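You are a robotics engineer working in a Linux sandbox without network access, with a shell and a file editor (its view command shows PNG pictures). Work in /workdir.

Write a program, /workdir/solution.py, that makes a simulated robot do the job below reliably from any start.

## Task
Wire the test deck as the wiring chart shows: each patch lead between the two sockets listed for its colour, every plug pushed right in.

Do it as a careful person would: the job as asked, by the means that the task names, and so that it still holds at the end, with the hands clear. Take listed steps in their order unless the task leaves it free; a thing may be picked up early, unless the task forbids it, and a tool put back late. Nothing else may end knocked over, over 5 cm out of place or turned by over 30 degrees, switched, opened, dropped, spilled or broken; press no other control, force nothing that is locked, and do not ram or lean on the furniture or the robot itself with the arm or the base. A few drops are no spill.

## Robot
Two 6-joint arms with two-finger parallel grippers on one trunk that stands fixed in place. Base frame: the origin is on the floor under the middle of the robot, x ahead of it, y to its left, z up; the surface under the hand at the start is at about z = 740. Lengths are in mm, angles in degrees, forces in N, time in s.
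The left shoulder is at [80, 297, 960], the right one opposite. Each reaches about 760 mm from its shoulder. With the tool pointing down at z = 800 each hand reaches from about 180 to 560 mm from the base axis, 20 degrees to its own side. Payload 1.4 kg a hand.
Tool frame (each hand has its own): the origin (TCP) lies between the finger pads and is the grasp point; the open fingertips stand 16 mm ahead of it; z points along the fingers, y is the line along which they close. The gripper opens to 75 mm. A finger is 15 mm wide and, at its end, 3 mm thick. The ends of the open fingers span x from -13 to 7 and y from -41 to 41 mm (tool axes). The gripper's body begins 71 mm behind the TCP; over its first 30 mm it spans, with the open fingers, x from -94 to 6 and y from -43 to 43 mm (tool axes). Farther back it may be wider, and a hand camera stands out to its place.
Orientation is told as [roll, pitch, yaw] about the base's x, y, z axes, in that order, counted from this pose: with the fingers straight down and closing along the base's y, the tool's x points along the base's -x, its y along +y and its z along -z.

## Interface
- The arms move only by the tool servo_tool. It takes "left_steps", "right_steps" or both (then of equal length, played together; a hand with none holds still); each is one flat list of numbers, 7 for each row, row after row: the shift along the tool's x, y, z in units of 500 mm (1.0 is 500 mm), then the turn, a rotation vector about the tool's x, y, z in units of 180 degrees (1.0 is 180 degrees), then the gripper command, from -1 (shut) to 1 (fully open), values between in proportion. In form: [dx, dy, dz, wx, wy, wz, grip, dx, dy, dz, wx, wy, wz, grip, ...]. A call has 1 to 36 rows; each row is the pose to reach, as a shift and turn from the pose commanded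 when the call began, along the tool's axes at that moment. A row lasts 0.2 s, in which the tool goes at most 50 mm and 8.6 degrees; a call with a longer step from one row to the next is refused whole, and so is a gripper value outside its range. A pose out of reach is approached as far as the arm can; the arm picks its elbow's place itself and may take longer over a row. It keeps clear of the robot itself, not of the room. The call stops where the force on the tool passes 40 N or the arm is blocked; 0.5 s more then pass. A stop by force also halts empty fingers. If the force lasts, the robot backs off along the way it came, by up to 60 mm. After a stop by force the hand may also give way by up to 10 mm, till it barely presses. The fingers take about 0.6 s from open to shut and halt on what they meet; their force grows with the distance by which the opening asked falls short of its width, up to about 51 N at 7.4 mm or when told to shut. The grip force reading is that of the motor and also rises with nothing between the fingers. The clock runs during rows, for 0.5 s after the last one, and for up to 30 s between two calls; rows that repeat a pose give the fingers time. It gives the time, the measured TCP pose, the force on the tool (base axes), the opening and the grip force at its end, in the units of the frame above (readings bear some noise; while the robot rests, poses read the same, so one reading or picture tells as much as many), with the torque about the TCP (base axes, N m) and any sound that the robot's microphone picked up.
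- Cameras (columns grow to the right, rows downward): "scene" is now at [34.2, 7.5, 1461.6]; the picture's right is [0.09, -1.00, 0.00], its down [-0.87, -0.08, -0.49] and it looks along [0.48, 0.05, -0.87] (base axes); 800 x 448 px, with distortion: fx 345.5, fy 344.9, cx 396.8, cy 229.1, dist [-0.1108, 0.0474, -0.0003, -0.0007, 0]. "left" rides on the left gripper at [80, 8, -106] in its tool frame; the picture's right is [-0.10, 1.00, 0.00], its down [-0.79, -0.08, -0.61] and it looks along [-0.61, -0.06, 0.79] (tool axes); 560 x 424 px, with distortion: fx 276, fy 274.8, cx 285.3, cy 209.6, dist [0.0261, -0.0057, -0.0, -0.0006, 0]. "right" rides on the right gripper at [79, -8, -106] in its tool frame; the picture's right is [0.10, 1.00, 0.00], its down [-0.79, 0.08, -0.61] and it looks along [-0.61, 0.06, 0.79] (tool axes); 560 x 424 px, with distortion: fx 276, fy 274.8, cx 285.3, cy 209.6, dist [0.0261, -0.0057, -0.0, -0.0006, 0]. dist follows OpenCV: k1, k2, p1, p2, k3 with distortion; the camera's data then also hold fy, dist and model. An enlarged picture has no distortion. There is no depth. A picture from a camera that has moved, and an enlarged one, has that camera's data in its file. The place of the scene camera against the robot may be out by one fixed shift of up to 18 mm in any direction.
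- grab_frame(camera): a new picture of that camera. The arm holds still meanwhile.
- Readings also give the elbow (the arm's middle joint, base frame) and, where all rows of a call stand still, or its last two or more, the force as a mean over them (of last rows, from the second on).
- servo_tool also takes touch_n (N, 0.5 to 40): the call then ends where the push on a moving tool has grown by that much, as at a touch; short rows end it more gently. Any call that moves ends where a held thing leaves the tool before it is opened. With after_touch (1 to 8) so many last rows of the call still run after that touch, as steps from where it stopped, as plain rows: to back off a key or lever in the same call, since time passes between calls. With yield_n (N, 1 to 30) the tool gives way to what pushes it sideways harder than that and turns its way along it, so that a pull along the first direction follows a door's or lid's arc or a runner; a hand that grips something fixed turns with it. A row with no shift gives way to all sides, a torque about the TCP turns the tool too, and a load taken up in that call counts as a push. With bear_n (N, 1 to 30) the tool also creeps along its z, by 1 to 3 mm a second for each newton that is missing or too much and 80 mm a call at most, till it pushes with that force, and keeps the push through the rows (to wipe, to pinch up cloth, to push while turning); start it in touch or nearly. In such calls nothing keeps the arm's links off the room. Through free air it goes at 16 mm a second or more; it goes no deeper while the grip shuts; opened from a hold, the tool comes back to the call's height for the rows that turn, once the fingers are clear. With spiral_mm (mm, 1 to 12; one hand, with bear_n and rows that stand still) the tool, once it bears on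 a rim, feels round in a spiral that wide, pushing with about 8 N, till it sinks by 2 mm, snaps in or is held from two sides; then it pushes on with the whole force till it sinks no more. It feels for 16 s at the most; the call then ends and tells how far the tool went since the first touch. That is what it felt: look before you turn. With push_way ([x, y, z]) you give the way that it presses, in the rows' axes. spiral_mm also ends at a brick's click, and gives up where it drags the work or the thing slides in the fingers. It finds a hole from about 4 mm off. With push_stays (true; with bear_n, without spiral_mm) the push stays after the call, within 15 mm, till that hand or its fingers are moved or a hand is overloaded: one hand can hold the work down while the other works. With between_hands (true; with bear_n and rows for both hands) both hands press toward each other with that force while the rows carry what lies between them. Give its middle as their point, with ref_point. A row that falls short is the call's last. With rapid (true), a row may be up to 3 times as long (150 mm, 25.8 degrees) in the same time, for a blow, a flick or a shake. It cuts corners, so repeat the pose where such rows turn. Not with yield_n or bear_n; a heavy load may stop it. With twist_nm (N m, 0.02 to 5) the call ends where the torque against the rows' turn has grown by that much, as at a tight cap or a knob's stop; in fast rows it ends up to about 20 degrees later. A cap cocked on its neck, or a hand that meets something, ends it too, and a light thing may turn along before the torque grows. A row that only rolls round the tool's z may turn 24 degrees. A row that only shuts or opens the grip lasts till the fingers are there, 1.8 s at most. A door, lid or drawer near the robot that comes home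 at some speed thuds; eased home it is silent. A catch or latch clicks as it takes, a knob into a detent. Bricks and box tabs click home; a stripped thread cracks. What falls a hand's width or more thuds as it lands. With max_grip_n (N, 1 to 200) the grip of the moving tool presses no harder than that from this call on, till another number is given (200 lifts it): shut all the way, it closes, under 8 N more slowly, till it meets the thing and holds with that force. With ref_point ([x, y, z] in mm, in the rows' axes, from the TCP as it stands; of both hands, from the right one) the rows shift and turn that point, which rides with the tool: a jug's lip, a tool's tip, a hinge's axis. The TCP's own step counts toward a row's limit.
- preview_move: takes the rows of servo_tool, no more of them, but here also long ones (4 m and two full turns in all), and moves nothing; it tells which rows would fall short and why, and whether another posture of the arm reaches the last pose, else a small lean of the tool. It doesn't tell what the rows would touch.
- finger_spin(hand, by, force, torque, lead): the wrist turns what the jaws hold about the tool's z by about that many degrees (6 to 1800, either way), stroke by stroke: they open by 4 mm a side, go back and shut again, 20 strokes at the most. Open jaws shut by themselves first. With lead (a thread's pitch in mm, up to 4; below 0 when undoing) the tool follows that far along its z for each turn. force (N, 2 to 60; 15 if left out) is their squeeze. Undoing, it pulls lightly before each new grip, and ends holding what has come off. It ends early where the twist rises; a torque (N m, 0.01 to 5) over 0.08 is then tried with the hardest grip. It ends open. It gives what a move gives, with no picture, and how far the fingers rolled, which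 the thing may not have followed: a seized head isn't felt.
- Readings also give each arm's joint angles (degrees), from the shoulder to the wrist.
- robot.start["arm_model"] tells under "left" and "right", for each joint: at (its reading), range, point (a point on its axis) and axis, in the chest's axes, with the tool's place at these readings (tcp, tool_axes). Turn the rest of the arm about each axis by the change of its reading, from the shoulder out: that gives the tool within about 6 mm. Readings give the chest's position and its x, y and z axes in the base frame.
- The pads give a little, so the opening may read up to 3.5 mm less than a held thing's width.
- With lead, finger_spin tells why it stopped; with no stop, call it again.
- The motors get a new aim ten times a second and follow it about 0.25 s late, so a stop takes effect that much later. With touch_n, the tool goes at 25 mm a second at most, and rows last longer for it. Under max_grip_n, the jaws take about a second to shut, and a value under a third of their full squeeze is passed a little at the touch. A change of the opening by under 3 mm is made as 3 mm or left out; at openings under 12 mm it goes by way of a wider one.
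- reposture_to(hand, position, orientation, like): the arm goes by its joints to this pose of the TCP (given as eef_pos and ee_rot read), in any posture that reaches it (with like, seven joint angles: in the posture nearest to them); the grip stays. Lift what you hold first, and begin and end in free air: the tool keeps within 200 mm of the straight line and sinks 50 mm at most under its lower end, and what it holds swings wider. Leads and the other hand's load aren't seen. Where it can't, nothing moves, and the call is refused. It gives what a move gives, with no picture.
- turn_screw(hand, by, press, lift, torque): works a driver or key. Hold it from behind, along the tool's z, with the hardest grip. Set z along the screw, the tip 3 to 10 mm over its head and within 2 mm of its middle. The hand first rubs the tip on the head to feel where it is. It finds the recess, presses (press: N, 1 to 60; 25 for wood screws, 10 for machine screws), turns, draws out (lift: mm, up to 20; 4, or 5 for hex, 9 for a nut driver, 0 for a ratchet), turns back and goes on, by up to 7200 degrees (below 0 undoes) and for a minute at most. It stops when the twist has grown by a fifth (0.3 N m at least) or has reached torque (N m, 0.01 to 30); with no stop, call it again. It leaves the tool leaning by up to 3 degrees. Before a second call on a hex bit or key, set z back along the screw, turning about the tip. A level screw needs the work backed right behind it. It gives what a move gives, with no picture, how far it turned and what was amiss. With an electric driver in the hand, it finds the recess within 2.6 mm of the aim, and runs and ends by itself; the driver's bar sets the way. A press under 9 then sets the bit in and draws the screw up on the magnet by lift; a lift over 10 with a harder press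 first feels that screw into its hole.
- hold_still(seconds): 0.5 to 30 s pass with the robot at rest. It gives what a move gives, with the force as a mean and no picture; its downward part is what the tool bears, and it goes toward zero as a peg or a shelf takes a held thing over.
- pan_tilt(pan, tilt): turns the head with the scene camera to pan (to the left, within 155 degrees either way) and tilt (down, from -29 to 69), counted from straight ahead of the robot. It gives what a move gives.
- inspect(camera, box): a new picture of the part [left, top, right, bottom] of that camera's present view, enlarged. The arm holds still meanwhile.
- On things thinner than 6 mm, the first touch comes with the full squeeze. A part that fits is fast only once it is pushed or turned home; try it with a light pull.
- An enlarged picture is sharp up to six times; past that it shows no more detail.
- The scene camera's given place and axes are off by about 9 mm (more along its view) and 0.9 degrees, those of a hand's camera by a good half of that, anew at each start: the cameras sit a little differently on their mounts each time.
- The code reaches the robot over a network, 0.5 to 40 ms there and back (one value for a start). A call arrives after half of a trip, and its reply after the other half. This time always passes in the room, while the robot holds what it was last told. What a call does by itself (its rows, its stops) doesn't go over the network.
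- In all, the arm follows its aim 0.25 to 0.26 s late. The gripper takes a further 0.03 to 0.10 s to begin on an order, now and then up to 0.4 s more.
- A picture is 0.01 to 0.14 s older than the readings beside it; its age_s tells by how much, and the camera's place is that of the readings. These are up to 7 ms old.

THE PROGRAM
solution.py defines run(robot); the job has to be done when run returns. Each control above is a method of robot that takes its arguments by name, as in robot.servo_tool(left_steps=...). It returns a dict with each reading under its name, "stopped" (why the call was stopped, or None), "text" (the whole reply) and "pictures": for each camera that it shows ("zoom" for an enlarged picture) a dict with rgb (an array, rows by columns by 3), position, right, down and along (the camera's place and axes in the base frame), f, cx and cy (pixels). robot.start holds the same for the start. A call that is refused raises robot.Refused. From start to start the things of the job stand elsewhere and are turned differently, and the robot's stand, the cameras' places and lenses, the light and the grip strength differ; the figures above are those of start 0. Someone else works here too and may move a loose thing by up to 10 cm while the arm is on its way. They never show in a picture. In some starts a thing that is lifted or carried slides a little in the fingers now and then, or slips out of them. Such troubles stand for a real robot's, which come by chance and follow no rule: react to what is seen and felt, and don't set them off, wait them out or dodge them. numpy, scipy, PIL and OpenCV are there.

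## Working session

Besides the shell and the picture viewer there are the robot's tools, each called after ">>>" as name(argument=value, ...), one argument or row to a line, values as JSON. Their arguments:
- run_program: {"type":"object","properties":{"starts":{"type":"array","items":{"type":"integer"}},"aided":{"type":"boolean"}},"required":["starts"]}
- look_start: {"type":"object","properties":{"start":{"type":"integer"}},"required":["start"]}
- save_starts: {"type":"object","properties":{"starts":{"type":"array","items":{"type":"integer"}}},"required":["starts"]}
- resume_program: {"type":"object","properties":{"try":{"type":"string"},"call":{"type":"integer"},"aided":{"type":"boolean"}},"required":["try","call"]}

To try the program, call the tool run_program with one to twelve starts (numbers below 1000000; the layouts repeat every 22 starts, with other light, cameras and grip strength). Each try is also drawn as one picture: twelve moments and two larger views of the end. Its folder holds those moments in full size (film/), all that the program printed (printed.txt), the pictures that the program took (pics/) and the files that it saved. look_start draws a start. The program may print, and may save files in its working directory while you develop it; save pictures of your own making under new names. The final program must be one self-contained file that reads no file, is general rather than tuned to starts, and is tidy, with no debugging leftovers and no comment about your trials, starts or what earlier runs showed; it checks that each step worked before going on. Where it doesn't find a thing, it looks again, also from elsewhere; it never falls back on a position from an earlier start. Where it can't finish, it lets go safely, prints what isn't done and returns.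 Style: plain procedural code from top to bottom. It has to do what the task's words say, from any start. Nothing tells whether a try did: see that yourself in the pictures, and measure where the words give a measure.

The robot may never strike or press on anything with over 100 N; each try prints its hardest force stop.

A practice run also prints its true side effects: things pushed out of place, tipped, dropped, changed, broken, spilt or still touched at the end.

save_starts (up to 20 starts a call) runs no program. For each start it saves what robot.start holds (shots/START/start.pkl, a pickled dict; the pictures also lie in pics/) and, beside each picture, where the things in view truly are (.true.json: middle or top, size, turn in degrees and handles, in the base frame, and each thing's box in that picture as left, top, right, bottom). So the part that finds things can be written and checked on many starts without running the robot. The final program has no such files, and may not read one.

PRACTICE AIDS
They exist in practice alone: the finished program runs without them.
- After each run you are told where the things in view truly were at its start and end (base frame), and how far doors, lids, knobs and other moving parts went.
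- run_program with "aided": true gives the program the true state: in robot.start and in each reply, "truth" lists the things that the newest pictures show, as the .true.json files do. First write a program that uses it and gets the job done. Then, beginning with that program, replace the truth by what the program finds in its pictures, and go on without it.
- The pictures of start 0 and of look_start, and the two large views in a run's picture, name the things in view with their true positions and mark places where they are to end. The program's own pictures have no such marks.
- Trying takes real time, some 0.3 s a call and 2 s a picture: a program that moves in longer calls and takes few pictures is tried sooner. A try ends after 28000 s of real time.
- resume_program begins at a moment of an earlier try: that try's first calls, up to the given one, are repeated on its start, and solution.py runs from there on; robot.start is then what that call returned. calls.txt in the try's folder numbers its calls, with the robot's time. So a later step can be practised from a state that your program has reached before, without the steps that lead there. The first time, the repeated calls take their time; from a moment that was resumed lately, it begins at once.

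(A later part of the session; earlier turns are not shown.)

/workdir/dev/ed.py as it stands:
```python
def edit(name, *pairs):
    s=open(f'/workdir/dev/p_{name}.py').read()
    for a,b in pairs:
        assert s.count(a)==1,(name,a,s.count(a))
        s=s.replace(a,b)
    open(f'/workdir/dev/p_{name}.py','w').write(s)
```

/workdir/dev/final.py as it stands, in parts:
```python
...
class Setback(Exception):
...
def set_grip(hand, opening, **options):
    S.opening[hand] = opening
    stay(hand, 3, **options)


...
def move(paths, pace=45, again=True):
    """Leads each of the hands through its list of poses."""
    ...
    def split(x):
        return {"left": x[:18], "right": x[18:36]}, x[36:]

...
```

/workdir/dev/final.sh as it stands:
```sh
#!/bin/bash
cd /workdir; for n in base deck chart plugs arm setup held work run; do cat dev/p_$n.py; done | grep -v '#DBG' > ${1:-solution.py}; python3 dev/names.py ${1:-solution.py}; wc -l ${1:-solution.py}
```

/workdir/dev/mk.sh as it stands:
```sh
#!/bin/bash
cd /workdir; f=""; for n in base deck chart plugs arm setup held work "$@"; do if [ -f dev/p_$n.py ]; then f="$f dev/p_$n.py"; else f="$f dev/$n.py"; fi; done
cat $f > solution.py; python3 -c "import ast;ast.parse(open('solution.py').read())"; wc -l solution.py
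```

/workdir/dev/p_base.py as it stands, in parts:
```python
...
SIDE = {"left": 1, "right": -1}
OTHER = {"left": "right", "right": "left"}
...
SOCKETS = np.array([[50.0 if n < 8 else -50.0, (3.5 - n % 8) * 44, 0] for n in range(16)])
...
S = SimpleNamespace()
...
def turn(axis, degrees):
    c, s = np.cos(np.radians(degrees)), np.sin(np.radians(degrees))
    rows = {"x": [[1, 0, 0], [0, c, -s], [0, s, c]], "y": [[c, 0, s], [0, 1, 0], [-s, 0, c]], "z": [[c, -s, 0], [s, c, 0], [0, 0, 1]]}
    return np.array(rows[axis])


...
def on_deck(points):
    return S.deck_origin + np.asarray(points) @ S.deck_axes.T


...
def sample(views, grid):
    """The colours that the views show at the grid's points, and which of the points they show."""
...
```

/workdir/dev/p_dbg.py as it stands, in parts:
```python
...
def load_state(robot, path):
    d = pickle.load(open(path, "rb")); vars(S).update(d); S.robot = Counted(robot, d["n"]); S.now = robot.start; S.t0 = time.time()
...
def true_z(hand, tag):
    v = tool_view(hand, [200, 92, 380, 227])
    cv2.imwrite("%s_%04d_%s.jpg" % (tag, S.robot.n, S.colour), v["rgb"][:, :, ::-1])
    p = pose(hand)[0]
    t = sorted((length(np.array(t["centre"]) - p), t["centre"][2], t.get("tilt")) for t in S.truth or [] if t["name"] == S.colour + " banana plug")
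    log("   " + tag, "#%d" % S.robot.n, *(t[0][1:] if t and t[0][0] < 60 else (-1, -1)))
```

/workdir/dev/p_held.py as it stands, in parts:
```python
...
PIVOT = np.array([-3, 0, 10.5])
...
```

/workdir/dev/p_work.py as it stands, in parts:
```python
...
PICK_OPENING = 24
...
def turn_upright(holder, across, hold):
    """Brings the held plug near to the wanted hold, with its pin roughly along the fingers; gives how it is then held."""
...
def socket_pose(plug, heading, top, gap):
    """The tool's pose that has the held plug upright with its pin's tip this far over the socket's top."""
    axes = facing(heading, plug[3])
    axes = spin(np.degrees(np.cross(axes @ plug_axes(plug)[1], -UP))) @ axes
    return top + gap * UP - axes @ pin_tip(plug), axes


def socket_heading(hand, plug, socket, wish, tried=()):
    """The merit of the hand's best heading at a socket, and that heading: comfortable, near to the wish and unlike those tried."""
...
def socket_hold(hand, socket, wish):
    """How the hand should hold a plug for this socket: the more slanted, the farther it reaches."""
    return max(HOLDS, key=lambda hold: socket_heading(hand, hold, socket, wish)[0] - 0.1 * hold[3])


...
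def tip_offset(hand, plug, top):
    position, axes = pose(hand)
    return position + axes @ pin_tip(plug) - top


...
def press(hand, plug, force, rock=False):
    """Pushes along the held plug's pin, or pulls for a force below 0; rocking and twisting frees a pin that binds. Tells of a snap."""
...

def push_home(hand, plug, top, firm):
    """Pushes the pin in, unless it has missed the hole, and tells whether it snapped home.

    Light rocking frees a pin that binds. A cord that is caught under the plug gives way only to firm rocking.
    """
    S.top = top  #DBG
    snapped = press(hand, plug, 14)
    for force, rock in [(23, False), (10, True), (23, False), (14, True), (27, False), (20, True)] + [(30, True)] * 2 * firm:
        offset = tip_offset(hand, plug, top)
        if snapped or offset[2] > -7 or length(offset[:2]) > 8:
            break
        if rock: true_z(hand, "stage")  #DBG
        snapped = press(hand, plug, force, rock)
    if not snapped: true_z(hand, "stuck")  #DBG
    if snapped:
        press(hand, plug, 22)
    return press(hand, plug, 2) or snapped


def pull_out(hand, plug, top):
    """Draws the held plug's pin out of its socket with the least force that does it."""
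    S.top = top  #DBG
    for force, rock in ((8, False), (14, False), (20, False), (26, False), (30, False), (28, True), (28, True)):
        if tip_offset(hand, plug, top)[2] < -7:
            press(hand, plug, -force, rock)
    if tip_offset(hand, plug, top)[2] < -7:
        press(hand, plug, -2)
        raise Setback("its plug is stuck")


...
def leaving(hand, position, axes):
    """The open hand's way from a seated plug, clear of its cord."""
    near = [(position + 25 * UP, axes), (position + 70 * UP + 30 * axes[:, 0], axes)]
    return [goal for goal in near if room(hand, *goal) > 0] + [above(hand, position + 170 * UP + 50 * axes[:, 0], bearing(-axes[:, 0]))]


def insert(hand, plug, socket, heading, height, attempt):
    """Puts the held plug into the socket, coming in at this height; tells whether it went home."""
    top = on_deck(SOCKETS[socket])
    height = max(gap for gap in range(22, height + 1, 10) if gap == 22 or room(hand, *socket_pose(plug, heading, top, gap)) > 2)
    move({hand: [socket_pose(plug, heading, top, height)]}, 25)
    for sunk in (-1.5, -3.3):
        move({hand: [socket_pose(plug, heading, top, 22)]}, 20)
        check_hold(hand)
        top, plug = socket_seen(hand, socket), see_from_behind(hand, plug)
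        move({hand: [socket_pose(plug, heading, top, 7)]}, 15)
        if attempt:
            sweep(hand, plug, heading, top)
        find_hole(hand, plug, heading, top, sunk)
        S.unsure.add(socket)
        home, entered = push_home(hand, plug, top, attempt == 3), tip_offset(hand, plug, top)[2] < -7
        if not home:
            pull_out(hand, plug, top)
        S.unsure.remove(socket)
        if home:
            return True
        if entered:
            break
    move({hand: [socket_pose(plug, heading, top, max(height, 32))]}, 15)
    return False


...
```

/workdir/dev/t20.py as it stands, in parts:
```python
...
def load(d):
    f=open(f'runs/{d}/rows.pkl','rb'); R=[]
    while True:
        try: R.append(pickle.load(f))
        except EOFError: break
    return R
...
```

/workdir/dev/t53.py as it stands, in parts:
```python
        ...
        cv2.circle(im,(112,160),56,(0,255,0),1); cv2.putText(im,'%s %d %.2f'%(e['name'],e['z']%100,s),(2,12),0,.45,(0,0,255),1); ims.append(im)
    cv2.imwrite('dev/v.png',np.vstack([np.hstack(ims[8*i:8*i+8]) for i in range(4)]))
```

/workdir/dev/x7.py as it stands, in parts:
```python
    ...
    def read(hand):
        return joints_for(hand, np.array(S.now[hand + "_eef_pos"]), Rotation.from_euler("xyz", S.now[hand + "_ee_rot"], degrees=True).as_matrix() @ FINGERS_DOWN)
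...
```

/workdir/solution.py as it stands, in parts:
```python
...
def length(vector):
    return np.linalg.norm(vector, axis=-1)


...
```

```bash
cd /workdir; cat > dev/t55.py <<'E'
exec(open('solution.py').read())
import pickle,sys
D=pickle.load(open('dev/flush.pkl','rb')); R=pickle.load(open('dev/flush2.pkl','rb'))
def feats(p):
    # p: radii x angles x rgb
    l=np.log(p+8)
    body=np.median(l[15:30].reshape(-1,3),0)
    rim=l[61:65].mean(0); inner=l[46:51].mean(0); out=l[72:76].mean(0)
    # share of the way from body to rim
    d=rim-body
    t=((inner-body)*d).sum(1)/np.maximum((d*d).sum(1),1e-3)
    edge=(out-rim).mean(1)
    dist=length(d)
    # thickness
    tt=((l[20:63]-body)*d).sum(2)/np.maximum((d*d).sum(1),1e-3)
    th=6.85-6.3+0.1*np.clip(tt,0,1)[10:].sum(0)
    return edge,t,dist,th
rows=[]
for i,(e,r) in enumerate(zip(D,R)):
    edge,t,dist,th=feats(r[0])
    rows.append((i,e['name'],e['tag'],e['z'],e['k'],e['colour'],np.sort(edge)[0],np.sort(edge)[3],np.median(t),np.median(dist),np.median(th[3:10])))
if __name__=='__main__':
    import collections
    for tag in ('seat','stage','stuck'):
        for z in sorted({round(r[3]) for r in rows if r[2]==tag}):
            A=np.array([r[6:] for r in rows if r[2]==tag and round(r[3])==z])
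            ok=(A[:,1]>0.8)
            print(tag,z,len(A),'edge ok',ok.sum(),'th',np.percentile(A[ok,4],[0,5,50,95,100]).round(2) if ok.any() else '', 't',np.percentile(A[ok,2],[0,5,50,95,100]).round(2) if ok.any() else '')
E
python3 dev/t55.py
```

```text
seat -1 162 edge ok 145 th [0.95 1.04 1.29 1.69 2.73] t [-0.06 -0.01  0.03  0.11  1.09]
seat 781 248 edge ok 223 th [0.98 1.06 1.28 1.61 2.25] t [-0.04  0.    0.03  0.1   0.57]
seat 782 10 edge ok 9 th [1.32 1.32 1.44 1.95 1.97] t [-0.1  -0.06  0.03  0.24  0.31]
seat 783 1 edge ok 1 th [2.28 2.28 2.28 2.28 2.28] t [0.61 0.61 0.61 0.61 0.61]
stage -1 85 edge ok 64 th [1.92 2.15 3.24 3.59 3.67] t [0.14 0.43 1.12 1.39 1.68]
stage 783 29 edge ok 20 th [1.67 1.92 2.39 3.61 3.71] t [0.06 0.23 0.87 1.2  1.28]
stage 784 12 edge ok 8 th [1.85 2.12 2.91 3.4  3.49] t [0.19 0.51 1.13 1.22 1.22]
stage 785 32 edge ok 31 th [2.99 3.16 3.47 3.68 3.73] t [1.05 1.09 1.13 1.22 1.4 ]
stage 786 15 edge ok 11 th [2.93 2.99 3.31 3.62 3.64] t [0.93 1.   1.13 1.2  1.23]
stage 787 9 edge ok 8 th [2.1  2.46 3.26 3.4  3.42] t [0.66 0.8  1.11 1.17 1.18]
stage 788 7 edge ok 7 th [2.9  2.91 3.08 3.13 3.14] t [1.04 1.04 1.11 1.13 1.13]
stage 789 4 edge ok 4 th [2.9  2.93 3.15 3.24 3.25] t [1.04 1.04 1.08 1.11 1.12]
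stage 790 1 edge ok 1 th [2.87 2.87 2.87 2.87 2.87] t [1.04 1.04 1.04 1.04 1.04]
stuck -1 19 edge ok 12 th [2.17 2.19 2.5  3.3  3.6 ] t [0.06 0.16 0.97 1.1  1.12]
stuck 783 7 edge ok 3 th [2.22 2.24 2.43 2.5  2.51] t [0.45 0.48 0.75 0.92 0.94]
stuck 791 1 edge ok 1 th [3.17 3.17 3.17 3.17 3.17] t [1.07 1.07 1.07 1.07 1.07]
stuck 797 16 edge ok 6 th [2.56 2.57 2.65 3.13 3.24] t [1.02 1.03 1.07 1.21 1.25]
```

```bash
cd /workdir; cat > dev/t56.py <<'E'
exec(open('dev/t55.py').read().split("if __name__")[0])
sel=[r for r in rows if r[2]=='seat' and (r[10]>1.7 or r[7]<0.8)]+[r for r in rows if r[2]!='seat' and r[10]<2.2 and r[7]>0.8]
print(len(sel))
ims=[]
for r in sel:
    im=R[r[0]][2]; im=(255*(im/im.max())**0.6).astype(np.uint8)[:,:,::-1].copy()
    im=np.vstack([np.full((30,160,3),255,np.uint8),im])
    cv2.putText(im,'%s %s %d k%d'%(r[1],r[2][:3],r[3]%100,r[4]),(1,11),0,.4,(0,0,200),1)
    cv2.putText(im,'e%.1f %.1f t%.2f th%.2f'%(r[6],r[7],r[8],r[10]),(1,25),0,.4,(0,0,0),1); ims.append(im)
C=11
ims+= [ims[0]*0]*(-len(ims)%C)
cv2.imwrite('dev/v.png',np.vstack([np.hstack(ims[C*i:C*i+C]) for i in range(len(ims)//C)]))
E
python3 dev/t56.py
```

```text
72
```

View /workdir/dev/v.png

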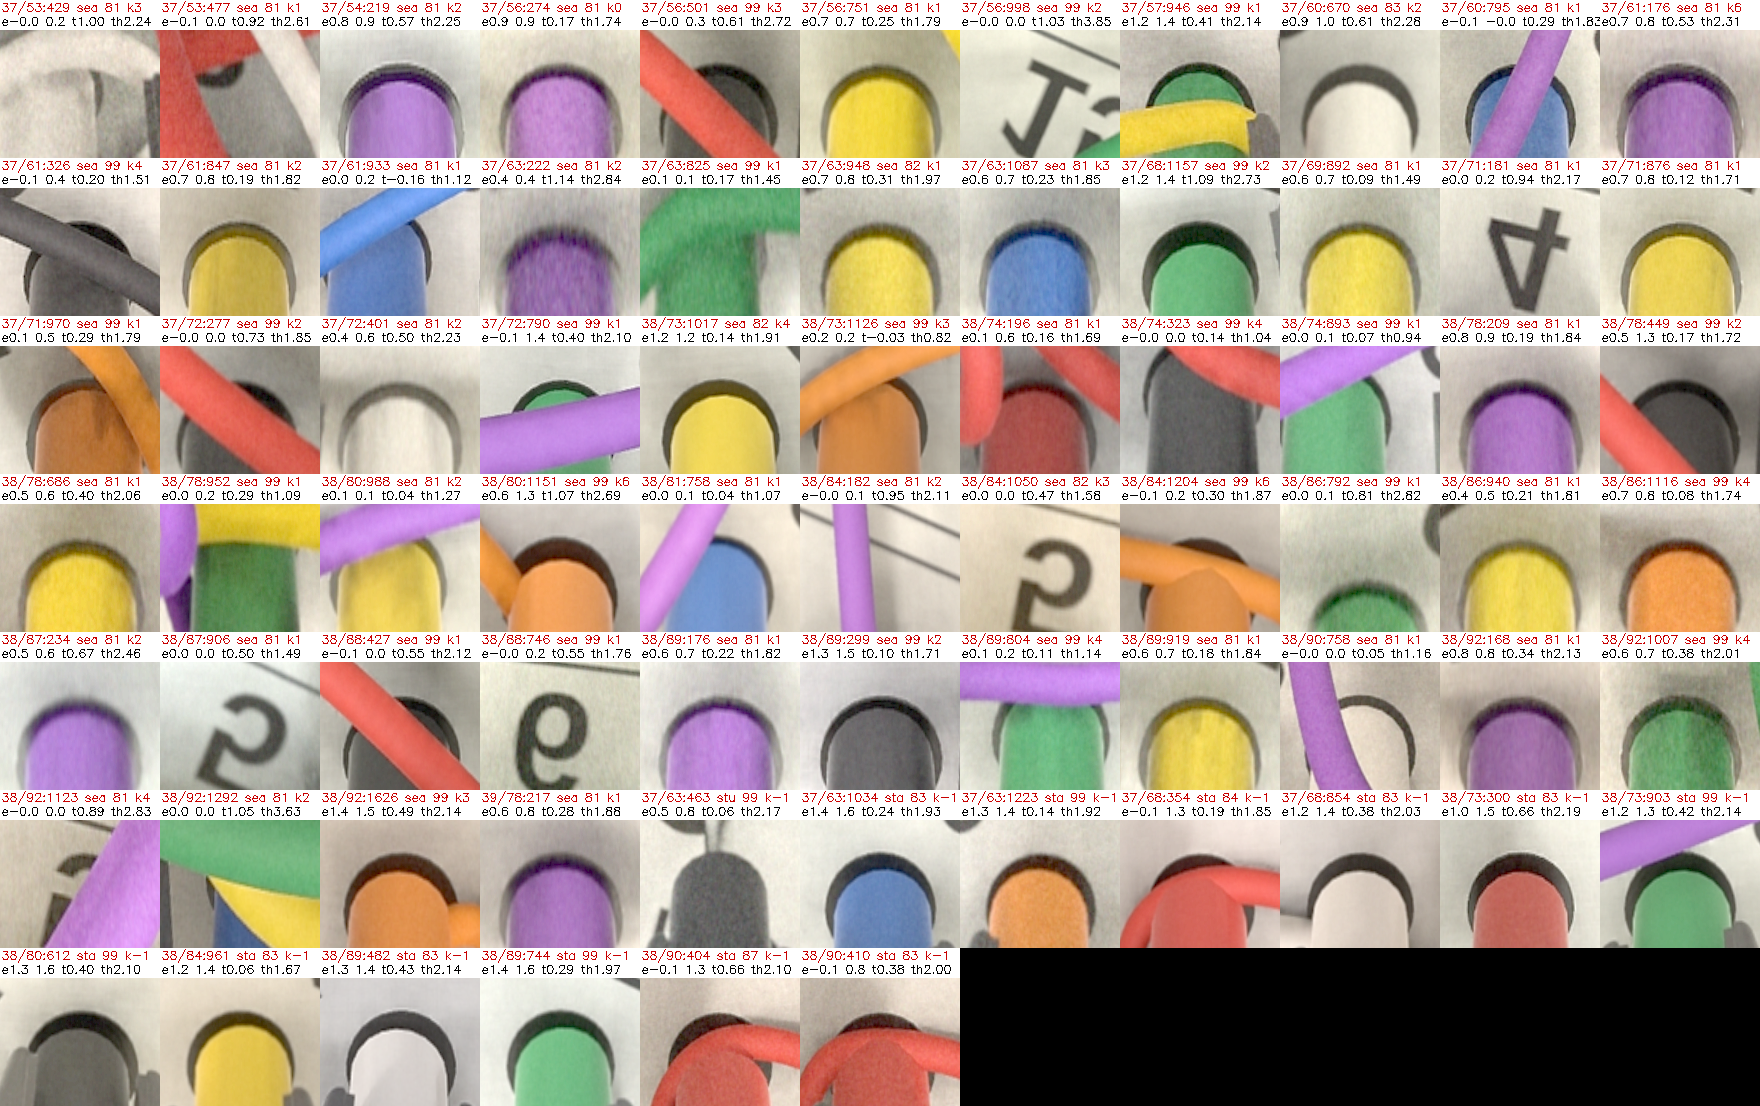

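```bash
cd /workdir; cp dev/p_work.py dev/p_work_040.bak; cp dev/p_held.py dev/p_held_040.bak
cat >> dev/p_held.py <<'E'


def collar_rim(hand):
    """Along what shares of a held plug's foot the socket's dark collar shows as a thin rim and as a broad one.

    The rim is thin where the plug is right in. The rest of it is hidden, by a cord in front of the plug or under it.
    """
    view, up = fingers_view(hand), pose(hand)[1][2]
    foot = PIVOT - 18.5 * up
    aside = np.cross(up, view["at"] - foot)
    plane = np.array([np.cross(aside, up), aside]) / length(aside)
    spokes = np.array([turn("z", angle)[:2, 0] for angle in range(-60, 61, 5)]) @ plane
    centres = foot + np.array(list(product(np.arange(-14, 14, 0.15), np.arange(-5, 5, 0.15)))) @ plane
    body, edge, rim, deck = (np.log(sample([view], centres[:, None] + radius * spokes)[0] + 8) for radius in (2.5, 5.1, 6.3, 7.3))
    contrast = (deck - rim).mean(2)
    best = np.sort(contrast)[:, :13].sum(1).argmax()
    seen, thin = contrast[best] > 0.7, length(edge - body)[best] < length(edge - rim)[best]
    log("   rim", np.mean(seen & thin), np.mean(seen & ~thin), "#%d" % S.robot.n)  #DBG
    return np.mean(seen & thin), np.mean(seen & ~thin)
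E
dev/final.sh dev/sol_try.py
cat > dev/t57.py <<'E'
exec(open('dev/sol_try.py').read())
import pickle,time
D=pickle.load(open('dev/flush.pkl','rb'))
def f(e):
    global fingers_view,pose
    v={**e['view'],'rgb':cv2.imread(e['view']['rgb'])[:,:,::-1].copy()}
    fingers_view=lambda h:v
    pose=lambda h:(0,np.array([e['up']]*3))
    return collar_rim('left')
t=time.time(); R=[f(e) for e in D]; print((time.time()-t)/len(D))
import collections
C=collections.Counter()
for e,(a,b) in zip(D,R):
    c='flush' if a>0.75 else 'broad' if b>0.5 else 'hidden'
    C[e['tag'],round(e['z']),c]+=1
    if (e['tag']=='seat' and c=='broad') or (e['tag']!='seat' and c=='flush') or e['name'] in('38/80:1151','38/84:1204','38/92:1626','37/57:1310','38/80:561'): print(e['name'],e['tag'],e['z'],e['k'],e['colour'],a,b)
for k in sorted(C): print(k,C[k])
E
python3 dev/t57.py
```

```text
unused local printed in read_chart
unused local a in read_chart
unused local p in read_chart
unused local least in find_plugs
unused local least in find_cords
unused local crowd in find_cords
unused local pace in move
unused local origin in move
unused local start in move
unused local origin in shake
unused local start in shake
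unused local down in fit_edges
unused local right in fit_edges
unused local strengths in fit_edges
unused local nudge in outline
unused local takers in plan_pick
unused local finder in plan_pick
unused local across in lay_out
unused local side in lay_out
unused local across in put_down
unused local heading in put_down
unused local centre in turn_by_pin
unused local inward in find_hole
unused globals ['collar_rim', 'run']
{}
1450 dev/sol_try.py
0.175664070529416
37/57:1310 seat -1.0 4 orange 1.0 0.0
37/60:670 seat 783.0 2 white 0.16 0.84
37/61:847 seat 781.0 2 yellow 0.24 0.76
37/63:948 seat 782.0 1 yellow 0.4 0.6
37/68:1157 seat -1.0 2 green 0.04 0.96
38/73:1017 seat 782.0 4 yellow 0.48 0.52
38/80:561 seat -1.0 4 black 1.0 0.0
38/80:1151 seat -1.0 6 orange 0.0 1.0
38/84:1204 seat -1.0 6 orange 0.32 0.36
38/92:168 seat 781.0 1 purple 0.16 0.6
38/92:1626 seat -1.0 3 orange 0.16 0.84
39/78:217 seat 781.0 1 purple 0.32 0.64
('seat', -1, 'broad') 3
('seat', -1, 'flush') 142
('seat', -1, 'hidden') 17
('seat', 781, 'broad') 3
('seat', 781, 'flush') 213
('seat', 781, 'hidden') 32
('seat', 782, 'broad') 2
('seat', 782, 'flush') 5
('seat', 782, 'hidden') 3
('seat', 783, 'broad') 1
('stage', -1, 'broad') 71
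('stage', -1, 'hidden') 14
('stage', 783, 'broad') 20
('stage', 783, 'hidden') 9
('stage', 784, 'broad') 7
('stage', 784, 'hidden') 5
('stage', 785, 'broad') 31
('stage', 785, 'hidden') 1
('stage', 786, 'broad') 13
('stage', 786, 'hidden') 2
('stage', 787, 'broad') 9
('stage', 788, 'broad') 7
('stage', 789, 'broad') 4
('stage', 790, 'broad') 1
('stuck', -1, 'broad') 14
('stuck', -1, 'hidden') 5
('stuck', 783, 'broad') 2
('stuck', 783, 'hidden') 5
('stuck', 791, 'broad') 1
('stuck', 797, 'broad') 8
('stuck', 797, 'hidden') 8
```

```bash
cd /workdir; python3 - <<'E'
exec(open('dev/ed.py').read())
s=open('dev/p_work.py').read()
a=s.index('def push_home('); b=s.index('def pull_out(')
new='''def push_home(hand, plug, top, attempt):
    """Pushes the pin in, unless it has missed the hole, and tells whether it snapped home.

    Light rocking frees a pin that binds. A plug that needs more may snap with a cord under it, so it has to be seen flush.
    """
    S.top = top  #DBG
    stages = [(14, False), (23, False), (10, True), (23, False), (14, True), (27, False), (20, True)] + [(30, True)] * 2 * (attempt == 3)
    for stage, (force, rock) in enumerate(stages):
        snapped = press(hand, plug, force, rock)
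        offset = tip_offset(hand, plug, top)
        if snapped or offset[2] > -7 or length(offset[:2]) > 8:
            break
    if not snapped: true_z(hand, "stuck")  #DBG
    if snapped:
        press(hand, plug, 22)
    if not (press(hand, plug, 2) or snapped):
        return False
    thin, broad = collar_rim(hand)
    return thin > 0.75 or stage < 3 and (broad < 0.5 or attempt > 1)


'''
s=s[:a]+new+s[b:]
s=s.replace('push_home(hand, plug, top, attempt == 3)','push_home(hand, plug, top, attempt)')
open('dev/p_work.py','w').write(s)
E
cat dev/p_dbg.py; cat dev/p_run.py; ls runs/038_start84/st_* runs/038_start80/st_* runs/038_start92/st_*; grep -n "^orange" runs/038_start8[04]/log.txt
```

```text
import pickle, time, sys
np.set_printoptions(precision=1, suppress=True, linewidth=250)
LOG = []
def log(*a):
    line = " ".join("%.2f" % x if isinstance(x, (float, np.floating)) else str(x) for x in a).replace("np.float64", "").replace("np.int64", "").replace("array", "")
    with open("log.txt", "a") as f: f.write(line + "\n")
def tracelog(*a):
    with open("trace.txt", "a") as f: f.write(" ".join(str(x) for x in a) + "\n")
def trace(rows, options):
    r = S.now
    with open("rows.pkl", "ab") as f: pickle.dump((S.robot.n, rows, options, {k: v for k, v in r.items() if k not in ("pictures", "truth")}), f)
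    with open("trace.txt", "a") as f:
        for h in rows:
            p, R = pose(h)
            f.write("#%d t%.1f r%.0f %s n%d %s p%s e%s F%s op%.1f gf%.0f %s %s %s\n" % (S.robot.n, r["time_s"], time.time() - S.t0, h[0], len(rows[h]), sys._getframe(3).f_code.co_name, p, Rotation.from_matrix(R @ FINGERS_DOWN).as_euler("xyz", degrees=True),
                    np.array(r[h + "_contact_force"]), r[h + "_opening"], r[h + "_gripper_force"], {k: v for k, v in options.items() if k != "push_way"} or "", (r["stopped"] or "")[:110], (r.get("heard") or "") + "".join(" SHORT " + l[-90:] for l in r["text"].split("\n") if "out of reach" in l)))
class Counted:
    def __init__(s, robot, n=0): s.robot, s.n, s.start, s.Refused = robot, n, robot.start, robot.Refused
    def __getattr__(s, name):
        def call(**kw):
            s.n += 1
            return getattr(s.robot, name)(**kw)
        return call
def dump(name, thing):
    pickle.dump(thing, open("%s.pkl" % name, "wb"))
def save_state(name):
    dump(name, {**{k: v for k, v in vars(S).items() if k not in ("robot", "now", "failed")}, "failed": [], "n": S.robot.n})
def load_state(robot, path):
    d = pickle.load(open(path, "rb")); vars(S).update(d); S.robot = Counted(robot, d["n"]); S.now = robot.start; S.t0 = time.time()
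def true_plugs(colour):
    """truth in my world frame: (body middle, pin direction)"""
    out = []
    for t in getattr(S, "truth", None) or []:
        if t["name"] == colour + " banana plug":
            a, b = np.radians(t.get("yaw", 0) - 90), np.radians(t.get("tilt", 0))
            d = np.array([np.cos(a) * np.sin(b), np.sin(a) * np.sin(b), -np.cos(b)])
            Rb = turn("z", S.base[3])
            out.append((Rb @ (np.array(t["centre"]) - 4 * d - [400, 0, 0]) + [400, 0, 0] + S.base[:3], Rb @ d))
    return out
def held_truth(hand, colour):
    p, R = pose(hand)
    return [(R.T @ (c - p), np.degrees(np.arccos((R.T @ d)[2]))) for c, d in true_plugs(colour) if length(c - p) < 40]
def held_log(hand, views, angle, held, sides=()):
    log("   held prior", angle, "->", held.angle, "centre", held.tip - 29 * held.way, "x", S.fit[0], "score", S.fit[1], "truth", held_truth(hand, S.colour))
    name = "held_%03d_%s" % (S.robot.n, S.colour)
    dump(name, dict(views=[placed(v, np.zeros(3), np.eye(3), S.errors[hand][12:]) for v in views], prior=angle, truth=held_truth(hand, S.colour), sides=sides, hand=hand))
    for n, v in enumerate(sides): cv2.imwrite(name.replace("held", "side%d" % n) + ".jpg", v["rgb"][:, :, ::-1])
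    im = views[1]["rgb"][:, :, ::-1].copy()
    for p in S.fit[2]: cv2.circle(im, tuple(int(round(v)) for v in p), 1, (0, 255, 0), -1)
    cv2.imwrite(name + ".jpg", im)
def held_snap(hand, tag):
    v = tool_view(hand, [200, 92, 380, 227])
    name = "%s_%03d_%s" % (tag, S.robot.n, S.colour)
    dump(name, placed(v, np.zeros(3), np.eye(3), S.errors[hand][12:]))
    cv2.imwrite(name + ".jpg", v["rgb"][:, :, ::-1])
def overview(name):
    v = scene_views(on_deck([[x, y, 0] for x in (-240, 150) for y in (-380, 380)]), 1, 1)[0]
    cv2.imwrite(name + ".jpg", v["rgb"][:, :, ::-1])
def fit_log(tag, view, count, *a):
    log("   " + tag, "#%d" % S.robot.n, *a)
    name = "%s_%04d_%s" % (tag, S.robot.n, S.colour)
    if SAVE: dump(name, {**view, "rgb": cv2.imencode(".jpg", view["rgb"], [1, 97])[1]})
    im = view["rgb"][:, :, ::-1].copy()
    for p in np.vstack(S.dots[-count:]): cv2.circle(im, tuple(int(round(v)) for v in p), 2, (0, 255, 0), -1)
    cv2.imwrite(name + ".jpg", im)
SAVE = False
def true_z(hand, tag):
    v = tool_view(hand, [200, 92, 380, 227])
    cv2.imwrite("%s_%04d_%s.jpg" % (tag, S.robot.n, S.colour), v["rgb"][:, :, ::-1])
    p = pose(hand)[0]
    t = sorted((length(np.array(t["centre"]) - p), t["centre"][2], t.get("tilt")) for t in S.truth or [] if t["name"] == S.colour + " banana plug")
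    log("   " + tag, "#%d" % S.robot.n, *(t[0][1:] if t and t[0][0] < 60 else (-1, -1)))


def run(robot):
    S.robot, S.now, S.white, S.mount = robot, robot.start, {}, {}
    S.seated, S.unsure, S.failed, S.laid, S.shifted = set(), set(), [], [], []
    S.robot, S.t0 = Counted(robot), time.time()  #DBG
    S.errors, S.base = dict.fromkeys(SIDE, USUAL_ERRORS), np.zeros(4)
    S.opening, S.lag = dict.fromkeys(SIDE, 75), dict.fromkeys(SIDE, np.zeros(6))
    for tilt in (58, 52, 64):
        with suppress(Setback):
            move({hand: [rest_pose(hand)] for hand in SIDE})
            if survey(tilt) and calibrate():
                break
    else:
        print("Nothing is wired: the deck or its chart couldn't be made out.")
        return
    log("calls", S.robot.n, time.time() - S.t0, "deck", S.deck_origin, bearing(S.deck_axes[:, 0]))  #DBG
    for _ in range(3):
        colours = [colour for colour in lead_order() if not S.seated >= set(S.wiring[colour])]
        while colours:
            colour = colours[0]
            with suppress(Setback):
                colour = next_lead(colours)
            colours.remove(colour)
            wire(colour)
            with suppress(Setback):
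                S.seated -= empty_sockets()
            overview("o_%04d_%s" % (S.robot.n, colour))  #DBG
    log("END", "calls", S.robot.n, time.time() - S.t0, "missing", sorted(n + 1 for n in set(range(16)) - S.seated))  #DBG
    for colour, sockets in S.wiring.items():
        for socket in set(sockets) - S.seated:
            print(f"Not done: the {colour} lead isn't in socket {socket + 1}.")
runs/038_start80/st_black_470.pkl
runs/038_start80/st_black_562.pkl
runs/038_start80/st_blue_340.pkl
runs/038_start80/st_blue_361.pkl
runs/038_start80/st_blue_412.pkl
runs/038_start80/st_green_753.pkl
runs/038_start80/st_green_784.pkl
runs/038_start80/st_green_833.pkl
runs/038_start80/st_orange_1057.pkl
runs/038_start80/st_orange_1096.pkl
runs/038_start80/st_orange_996.pkl
runs/038_start80/st_purple_121.pkl
runs/038_start80/st_purple_173.pkl
runs/038_start80/st_purple_59.pkl
runs/038_start80/st_purple_90.pkl
runs/038_start80/st_red_233.pkl
runs/038_start80/st_red_285.pkl
runs/038_start80/st_white_625.pkl
runs/038_start80/st_white_647.pkl
runs/038_start80/st_white_697.pkl
runs/038_start80/st_yellow_890.pkl
runs/038_start80/st_yellow_939.pkl
runs/038_start84/st_black_237.pkl
runs/038_start84/st_black_295.pkl
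runs/038_start84/st_blue_634.pkl
runs/038_start84/st_blue_665.pkl
runs/038_start84/st_blue_686.pkl
runs/038_start84/st_blue_735.pkl
runs/038_start84/st_green_790.pkl
runs/038_start84/st_green_850.pkl
runs/038_start84/st_orange_1058.pkl
runs/038_start84/st_orange_1089.pkl
runs/038_start84/st_orange_1139.pkl
runs/038_start84/st_orange_1205.pkl
runs/038_start84/st_purple_143.pkl
runs/038_start84/st_purple_183.pkl
runs/038_start84/st_purple_59.pkl
runs/038_start84/st_purple_89.pkl
runs/038_start84/st_red_353.pkl
runs/038_start84/st_red_404.pkl
runs/038_start84/st_white_465.pkl
runs/038_start84/st_white_521.pkl
runs/038_start84/st_white_562.pkl
runs/038_start84/st_white_580.pkl
runs/038_start84/st_yellow_905.pkl
runs/038_start84/st_yellow_967.pkl
runs/038_start92/st_black_176.pkl
runs/038_start92/st_black_235.pkl
runs/038_start92/st_blue_1131.pkl
runs/038_start92/st_blue_1163.pkl
runs/038_start92/st_blue_1194.pkl
runs/038_start92/st_blue_1244.pkl
runs/038_start92/st_green_855.pkl
runs/038_start92/st_green_917.pkl
runs/038_start92/st_orange_1300.pkl
runs/038_start92/st_orange_1331.pkl
runs/038_start92/st_orange_1362.pkl
runs/038_start92/st_orange_1383.pkl
runs/038_start92/st_orange_1433.pkl
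runs/038_start92/st_orange_1452.pkl
runs/038_start92/st_orange_1471.pkl
runs/038_start92/st_orange_1489.pkl
runs/038_start92/st_orange_1587.pkl
runs/038_start92/st_orange_1627.pkl
runs/038_start92/st_purple_117.pkl
runs/038_start92/st_purple_59.pkl
runs/038_start92/st_red_289.pkl
runs/038_start92/st_red_337.pkl
runs/038_start92/st_white_1532.pkl
runs/038_start92/st_white_395.pkl
runs/038_start92/st_white_416.pkl
runs/038_start92/st_white_470.pkl
runs/038_start92/st_white_529.pkl
runs/038_start92/st_white_588.pkl
runs/038_start92/st_white_661.pkl
runs/038_start92/st_white_720.pkl
runs/038_start92/st_white_790.pkl
runs/038_start92/st_yellow_1015.pkl
runs/038_start92/st_yellow_1067.pkl
runs/038_start80/log.txt:389:orange t=1683 #1011 right 6 0 False True find_plugs cost 0.81 [ 122.4 -314.2] 186
runs/038_start80/log.txt:409:orange t=1781 #1062 UNPLUG
runs/038_start80/log.txt:430:orange t=1868 #1101 right 0 0 False True find_plugs cost 0.01 [-146.1 -133. ] 238
runs/038_start84/log.txt:398:orange t=1729 #1073 right 18 0 False False find_plugs cost 46.91 [ 166.  -220.1] 200
runs/038_start84/log.txt:404:orange t=1774 #1094 left 0 0 False True find_plugs cost 0.00 [-146.  -32.] 100
runs/038_start84/log.txt:429:orange t=1892 #1168 UNPLUG
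runs/038_start84/log.txt:454:orange t=1980 #1210 left 0 0 False True find_plugs cost 0.71 [-137.  124.] 114
```

```bash
cd /workdir; cat dev/x12.py; sed -n 425,470p runs/038_start84/log.txt; head -3 runs/038_start84/calls.txt; sed -n 1137,1142p runs/038_start84/calls.txt | cut -c1-200
```

```text
def true_z(hand):
    v = tool_view(hand, [200, 92, 380, 227])
    cv2.imwrite("x_%d.jpg" % S.robot.n, v["rgb"][:, :, ::-1])
    p = pose(hand)[0]
    t = [t for t in S.truth if "banana plug" in t["name"] and t["name"].startswith(S.colour) and length(np.array(t["centre"]) - p) < 60]
    return (t[0]["centre"][2], t[0].get("tilt")) if t else None


def run(robot):
    best = None
    for path in glob.glob("/workdir/runs/032_start*/rows.pkl"):
        with open(path, "rb") as f:
            while True:
                try: n, rows, options, r = pickle.load(f)
                except EOFError: break
                if abs(r["time_s"] - robot.start["time_s"]) < 3 and "bear_n" in options:
                    d = sum(length(np.subtract(r[h + "_eef_pos"], robot.start[h + "_eef_pos"])) for h in SIDE)
                    if best is None or d < best[0]: best = d, path[:-9], n, list(rows)[0]
    d, folder, n, hand = best
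    state = max((p for p in glob.glob(folder + "/st_*.pkl") if int(p[:-4].split("_")[-1]) < n), key=lambda p: int(p[:-4].split("_")[-1]))
    load_state(robot, state); S.robot.n = n
    S.opening = {hand: 0, OTHER[hand]: 24}; S.lag = dict.fromkeys(SIDE, np.zeros(6))
    way = pose(hand)[1].T @ -UP
    plug = np.array([-1, 0, 6, np.degrees(np.arctan2(way[0], way[2])), 0])
    S.top = np.zeros(3)
    out = [folder[-2:], n, S.colour, "%.1f" % d, true_z(hand)]
    for force, rock in STAGES:
        snap = press(hand, plug, force, rock)
        out.append("%s%d:%s%s" % ("r" if rock else "s", force, true_z(hand), "!" if snap else ""))
        if snap: break
    press(hand, plug, 2); out.append(("un", true_z(hand), S.now.get("heard")))
    set_grip(hand, 24); out.append(("open", S.now.get("heard"), true_z(hand)))
    print(*out)
import glob
STAGES = [(10, True), (23, False), (14, True), (26, False), (20, True), (30, True)]
   plugs orange 
   plugs orange 0.13 346,620 w62 c0.09
   plugs orange 0.16 347,626 w60 c0.09 | 0.10 488,590 w286 c0.99
   plugs orange 
orange t=1892 #1168 UNPLUG
   socket 14 [-0.8 -1.4  0.4] [ 0.   0.2 -0.1]
   regrip [  0.1   0.8 -15.9] 10.90
   pull 8 [ -0.4   1.  -15.2] [-0.1, -0.4, -8.1] None
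   pull 14 [-1.3  2.4  8.7] [-1.6, -0.4, -0.7] pop
   side #1182 [ 0.2  3.6 11. ] 0.53 [ 3.8  1.6 -0.5] 0.54
   socket 14 [0.5 0.  0.4] [-0.4 -0.2 -0. ]
   own #1187 [ 0.  -1.1  2.   0.   2. ] 0.40
   aim [ 0.  -1.1  4.3] 40 -33.25
   in [-0.7 -0.  -3.1] [1.8, -1.0, 0.7]
   push 14 [-0.9 -1.4 -9.7] [-0.9, 0.8, 14.0] None
   push 23 [ -0.9  -1.9 -11.4] [-3.1, 2.6, 23.2] None
   stage #1193 -1 -1
   push 10 [ -0.1  -1.6 -14.5] [-3.4, 1.4, 8.9] None
   push 23 [ -0.   -1.6 -15.7] [-4.8, 3.3, 23.0] None
   stage #1196 -1 -1
   push 14 [  0.1  -1.3 -16.5] [-3.0, 1.5, 14.0] None
   push 27 [  0.1  -1.6 -17.5] [-4.7, 2.7, 26.9] None
   stage #1199 -1 -1
   push 20 [  0.9  -0.7 -19. ] [-5.1, 2.0, 19.8] snap
   push 22 [  0.9  -0.8 -19.2] [-5.2, 2.9, 23.0] None
   push 2 [  0.7  -0.6 -17.9] [-1.4, -0.3, 4.1] None
   open [0.0, -1.1, 1.3]
   seat #1204 -1 -1
   plugs orange 0.92 300,188 w114 c0.01 | 0.17 321,153 w154 c0.00 | 0.16 352,131 w322 c0.03
orange t=1980 #1210 left 0 0 False True find_plugs cost 0.71 [-137.  124.] 114
   plugs orange 0.88 300,186 w112 c0.00 | 0.22 349,108 w306 c0.27
   plugs orange 0.98 300,187 w114 c0.04 | 0.21 321,142 w294 c0.17
   down [-2.1  0.8 -1. ]
   grip 10.90 58.40
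   side #1223 [ 2.2  7.1 89. ] 0.44 [ 4.4  2.2 -2.5] 0.51
   pin 3.20 [-0.7 -1.3 -0.4]
   turned 2.90 11.50 4.90 [-1.8, -1.9, 1.3] [-0.8  0.9 -0.7]
   side #1236 [ 0.3  5.4 12. ] 0.54 [ 2.6  0.4 -1. ] 0.54
   socket 15 [-1.2 -2.   1. ] [-0.6 -0.  -0.3]
   own #1241 [ 0.  -1.4  1.8  0.   1. ] 0.37
   aim [0.7 0.5 2.9] 60 -38.69
   in [ 0.7 -0.2 -4.1] [1.1, -0.7, 0.8]
   push 14 [  0.5  -1.1 -12.3] [-0.8, 1.5, 12.5] None
   push 23 [  0.2  -1.5 -17.4] [-3.0, 2.6, 22.4] snap
   push 22 [  0.2  -1.5 -17.4] [-3.0, 2.5, 22.9] None
   push 2 [  0.4  -1.  -15.6] [-0.8, 1.8, 4.9] None
1 3.2 s servo_tool
2 4.2 s pan_tilt
3 4.2 s grab_frame
1137 1863.7 s servo_tool
1138 1863.7 s inspect
1139 1865.9 s servo_tool
1140 1868.2 s servo_tool
1141 1868.2 s inspect
1142 1868.2 s inspect
```

```bash
cd /workdir; grep -E "^#(118[3-9]|119[0-2]) " runs/038_start84/trace.txt | cut -c1-220; sed -n 430,470p runs/038_start80/log.txt; grep -E "^#(113[0-9]|1140) " runs/038_start80/trace.txt | cut -c1-220
```

```text
#1183 t1933.9 r3993 r n18 turn_upright p[ 333.8 -388.   978.1] e[0.3 0.2 0.2] F[ 2.3 -0.3  0.3] op24.0 gf0   
#1184 t1936.6 r4000 l n11 insert p[384.3  81.6 879.6] e[ -0.5 -11.1  39.8] F[-2.1  2.1  0.3] op10.9 gf58   
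#1185 t1937.9 r4003 l n4 insert p[386.4  83.3 837.2] e[ -0.6 -11.4  40.2] F[1.  0.7 0.7] op10.9 gf58   
#1188 t1939.4 r4008 l n3 insert p[384.4  84.1 821.9] e[ -2.3 -11.   40.6] F[ 2.2 -1.8 -0.4] op10.9 gf58   
#1189 t1942.0 r4014 l n10 settle p[383.3  84.  819.7] e[ -2.2 -11.1  40.6] F[-0.8  1.1  0. ] op10.9 gf58   
#1190 t1945.3 r4022 l n14 find_hole p[381.5  84.7 812.3] e[ -3.  -11.3  40.5] F[ 1.8 -1.   0.7] op10.9 gf58   
#1191 t1948.0 r4028 l n11 push_home p[381.5  84.5 805.6] e[ -3.4 -11.4  40.3] F[-0.9  0.8 14. ] op10.9 gf58 {'bear_n': 14, 'ref_point': [3.3677991392738527, -0.7510050329749904, 37.126150394764736]}  
#1192 t1950.7 r4034 l n11 push_home p[381.5  84.1 803.9] e[ -3.5 -11.4  39.8] F[-3.1  2.6 23.2] op10.9 gf58 {'bear_n': 23, 'ref_point': [3.3677991392738527, -0.7510050329749904, 37.126150394764736]}  
orange t=1868 #1101 right 0 0 False True find_plugs cost 0.01 [-146.1 -133. ] 238
   plugs orange 0.90 289,-115 w238 c0.00
   plugs orange 0.97 289,-116 w238 c0.01 | 0.16 315,-69 w62 c0.00
   down [-0.6 -0.5 -1.8]
   grip 10.80 57.90
   side #1114 [ 1.7  6.4 91. ] 0.49 [-0.6  2.2 -2. ] 0.52
   pin 2.90 [0.5 1.  0.1]
   turned 2.90 11.50 5.30 [-3.1, -0.4, -0.8] [0.5 0.6 0.7]
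   side #1127 [ 0.8  7.3 12. ] 0.49 [-2.  1. -2.] 0.49
   socket 13 [-0.7 -0.4  0.5] [-0.3  0.2  0.2]
   own #1132 [ 0.  -0.6 -1.5  0.   0. ] 0.37
   aim [0.4 0.1 4.2] -50 46.55
   in [-1.8  0.1 -3. ] [2.8, 2.8, 3.0]
   push 14 [ -1.8   1.8 -10.9] [-0.5, -1.5, 9.8] None
   push 23 [ -1.8   2.3 -15.8] [-3.4, -3.3, 21.5] None
   stage #1140 -1 -1
   push 10 [ -0.4   0.8 -15. ] [-0.2, 0.6, 13.1] None
   push 23 [ -0.7   1.2 -16.6] [-2.5, -1.6, 22.6] None
   stage #1143 -1 -1
   push 14 [ -0.6   1.3 -16.3] [-1.2, -0.9, 15.7] None
   push 27 [ -0.7   1.4 -18. ] [-4.2, -2.8, 24.9] None
   stage #1146 -1 -1
   push 20 [ -0.4   1.3 -18.2] [-1.0, -1.3, 21.6] snap
   push 22 [ -0.5   1.4 -18.3] [-1.6, -1.0, 22.1] None
   push 2 [ -0.4   0.8 -15.5] [-0.3, 1.1, 6.7] None
   open [-1.2, 0.6, 0.4]
   seat #1151 -1 -1
   likeness 51* 37* 45* 71* 49* 68* 69* 57* 62* 47* 74* 57* 70* 61* 72* 70*
END calls 1155 4224.86 missing []
#1130 t1922.9 r4102 r n6 insert p[381.5  45.7 843.8] e[  0.7 -11.9 -50.1] F[0.5 1.6 0.9] op10.8 gf58   
#1133 t1924.3 r4106 r n3 insert p[379.2  42.7 824.4] e[ -0.2 -12.  -50. ] F[-0.7  1.3  2. ] op10.8 gf58   
#1134 t1926.9 r4111 r n10 settle p[378.2  45.1 821.5] e[ -0.2 -12.  -49.7] F[-0.5 -1.5 -0.7] op10.8 gf58   
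#1135 t1929.4 r4118 r n10 settle p[378.4  44.5 820.6] e[ -0.2 -11.9 -49.8] F[-1.8 -1.4  0. ] op10.8 gf58   
#1136 t1931.9 r4122 r n10 settle p[379.8  44.2 822. ] e[  0.2 -12.1 -50.2] F[-1.  -1.1 -0.4] op10.8 gf58   
#1137 t1935.3 r4131 r n14 find_hole p[378.   45.1 814.8] e[  1.1 -11.6 -50.2] F[2.8 2.8 3. ] op10.8 gf58   
#1138 t1938.0 r4138 r n11 push_home p[377.7  44.8 806.9] e[  1.3 -11.6 -50.1] F[-0.5 -1.5  9.8] op10.8 gf58 {'bear_n': 14, 'ref_point': [3.2411494510198837, -0.6, 39.54298473133659]}  
#1139 t1940.7 r4145 r n11 push_home p[377.7  45.3 802.1] e[  1.2 -11.6 -49.6] F[-3.4 -3.3 21.5] op10.8 gf58 {'bear_n': 23, 'ref_point': [3.2411494510198837, -0.6, 39.54298473133659]}  
```

```bash
cd /workdir; cat > dev/x13.py <<'E'


def run(robot):
    if abs(robot.start["time_s"] - 1945.3) < 3:
        load_state(robot, "/workdir/runs/038_start84/st_orange_1139.pkl"); S.robot.n = 1190
        hand, plug, heading, offset, wish, height = "left", np.array([0.2, -1.1, 4.0, 11, 2]), 40, [-0.7, 0, -3.1], 35, 62
    else:
        load_state(robot, "/workdir/runs/038_start80/st_orange_1096.pkl"); S.robot.n = 1137
        hand, plug, heading, offset, wish, height = "right", np.array([0.4, -0.6, 6.5, 12, 0]), -50, [-1.8, 0.1, -3.0], -60, 112
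    S.laid, S.shifted = [], []
    S.opening = {hand: 0, OTHER[hand]: 24}; S.lag = dict.fromkeys(SIDE, np.zeros(6))
    top = tip_offset(hand, plug, 0) - turn("z", heading) @ offset
    socket = length(on_deck(SOCKETS) - top).argmin(); S.seated.discard(socket)
    print(hand, socket + 1, top - on_deck(SOCKETS[socket]))
    home = push_home(hand, plug, top, 0)
    print("home", home)
    if not home:
        pull_out(hand, plug, top)
        move({hand: [socket_pose(plug, heading, top, max(height, 32))]}, 15)
        hold, tried = socket_hold(hand, socket, wish), [heading]
        for attempt in range(1, 4):
            plug = turn_upright(hand, on_deck(SOCKETS[socket])[1], hold)
            tried.append(socket_heading(hand, plug, socket, wish, tried)[1])
            if insert(hand, plug, socket, tried[-1], height, attempt):
                print("in at", attempt)
                break
    set_grip(hand, PICK_OPENING)
    true_z(hand, "seat")
    move({hand: leaving(hand, *pose(hand))}, 30)
    print(open("log.txt").read())
E
dev/mk.sh dbg x13
```

```text
1571 solution.py
```

>>> resume_program(
  try="038_start84",
  call=1190,
)

```text
start 84: the program ran to its end; ended at 1978 s after 13 calls; force stops 1, the hardest at 40 N; side effects: none; picture: runs/041_start84/film.png
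truly, at the start (base frame, mm): blue patch lead middle [407.0, 448.0, 743.0]; blue banana plug middle [310.0, 466.0, 746.0], turned -86.0 degrees; blue banana plug middle [314.0, 414.0, 746.0], turned -86.0 degrees; red patch lead middle [476.0, 320.0, 743.0]; red banana plug middle [377.0, 330.0, 746.0], turned -80.0 degrees; red banana plug middle [386.0, 278.0, 746.0], turned -80.0 degrees; white patch lead middle [372.0, -236.0, 743.0]; white banana plug middle [302.0, -166.0, 746.0], turned -120.0 degrees; white banana plug middle [276.0, -211.0, 746.0], turned -120.0 degrees; yellow patch lead middle [518.0, -343.0, 743.0]; yellow banana plug middle [440.0, -282.0, 746.0], turned -113.0 degrees; yellow banana plug middle [420.0, -330.0, 746.0], turned -113.0 degrees; purple patch lead middle [739.0, 369.0, 743.0]; purple banana plug middle [645.0, 336.0, 746.0], turned -86.0 degrees; black patch lead middle [656.0, 340.0, 743.0]; black banana plug middle [573.0, 379.0, 746.0], turned -87.0 degrees
truly, at the end (base frame, mm): blue patch lead middle [440.0, -125.0, 804.0]; blue banana plug middle [375.0, -89.0, 781.0], turned -104.0 degrees; blue banana plug middle [475.0, -89.0, 781.0], turned -70.0 degrees; red patch lead middle [429.0, 178.0, 806.0]; red banana plug middle [375.0, 131.0, 781.0], turned -43.0 degrees; red banana plug middle [475.0, 175.0, 781.0], turned 85.0 degrees; white patch lead middle [435.0, 195.0, 811.0]; white banana plug middle [375.0, 175.0, 781.0], turned -24.0 degrees; yellow patch lead middle [439.0, -6.0, 820.0]; yellow banana plug middle [375.0, -1.0, 781.0], turned -115.0 degrees; yellow banana plug middle [475.0, 43.0, 782.0], turned 27.0 degrees; purple patch lead middle [504.0, 22.0, 792.0]; purple banana plug middle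 [475.0, -45.0, 781.0], turned -99.0 degrees; black patch lead middle [450.0, 245.0, 812.0]; black banana plug middle [475.0, 219.0, 781.0], turned -74.0 degrees; black banana plug middle [375.0, 219.0, 781.0], turned -51.0 degrees
left 12 [0.7 0.1 0.5]
home True
   push 14 [-0.5 -1.1 -9.6] [-1.6, 1.4, 13.2] None
   push 23 [ -0.4  -1.2 -11.1] [-3.9, 2.2, 22.6] None
   push 10 [  0.4  -0.9 -14.5] [-3.2, 0.8, 9.9] None
   push 23 [  0.4  -1.  -15.2] [-5.4, 3.2, 23.3] None
   push 14 [  0.3  -0.9 -16.5] [-3.0, 1.7, 14.1] None
   push 27 [  0.5  -0.9 -17.6] [-5.4, 3.2, 26.0] None
   push 20 [  1.3  -0.4 -20.4] [-2.8, 0.0, 18.8] snap
   push 22 [  1.2  -0.5 -20.8] [-4.8, 2.1, 23.7] None
   push 2 [  1.4  -0.1 -19.4] [-0.1, -0.6, 4.2] None
   rim 1.00 0.00 #1200
   seat #1202 -1 -1
```

```bash
cd /workdir; ls runs/041_start84 runs/041_start84/pics | tail -20; python3 - <<'E'
import cv2,glob,numpy as np
fs=sorted(glob.glob('/workdir/runs/041_start84/pics/*zoom.png'))[-2:]+glob.glob('/workdir/runs/038_start84/seat_1204*.jpg')
ims=[cv2.resize(cv2.imread(f),(560,420)) for f in fs]
print(fs)
cv2.imwrite('/workdir/dev/v.png',(255*(np.hstack(ims)/200.).clip(0,1)**0.7).astype(np.uint8))
E
```

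```text
runs/041_start84:
calls.txt
film
film.png
log.txt
pics
printed.txt
rows.pkl
seat_1202_orange.jpg
solution.py
trace.txt

runs/041_start84/pics:
1267_zoom.json
1267_zoom.png
1269_zoom.json
1269_zoom.png
['/workdir/runs/041_start84/pics/1267_zoom.png', '/workdir/runs/041_start84/pics/1269_zoom.png', '/workdir/runs/038_start84/seat_1204_orange.jpg']
```

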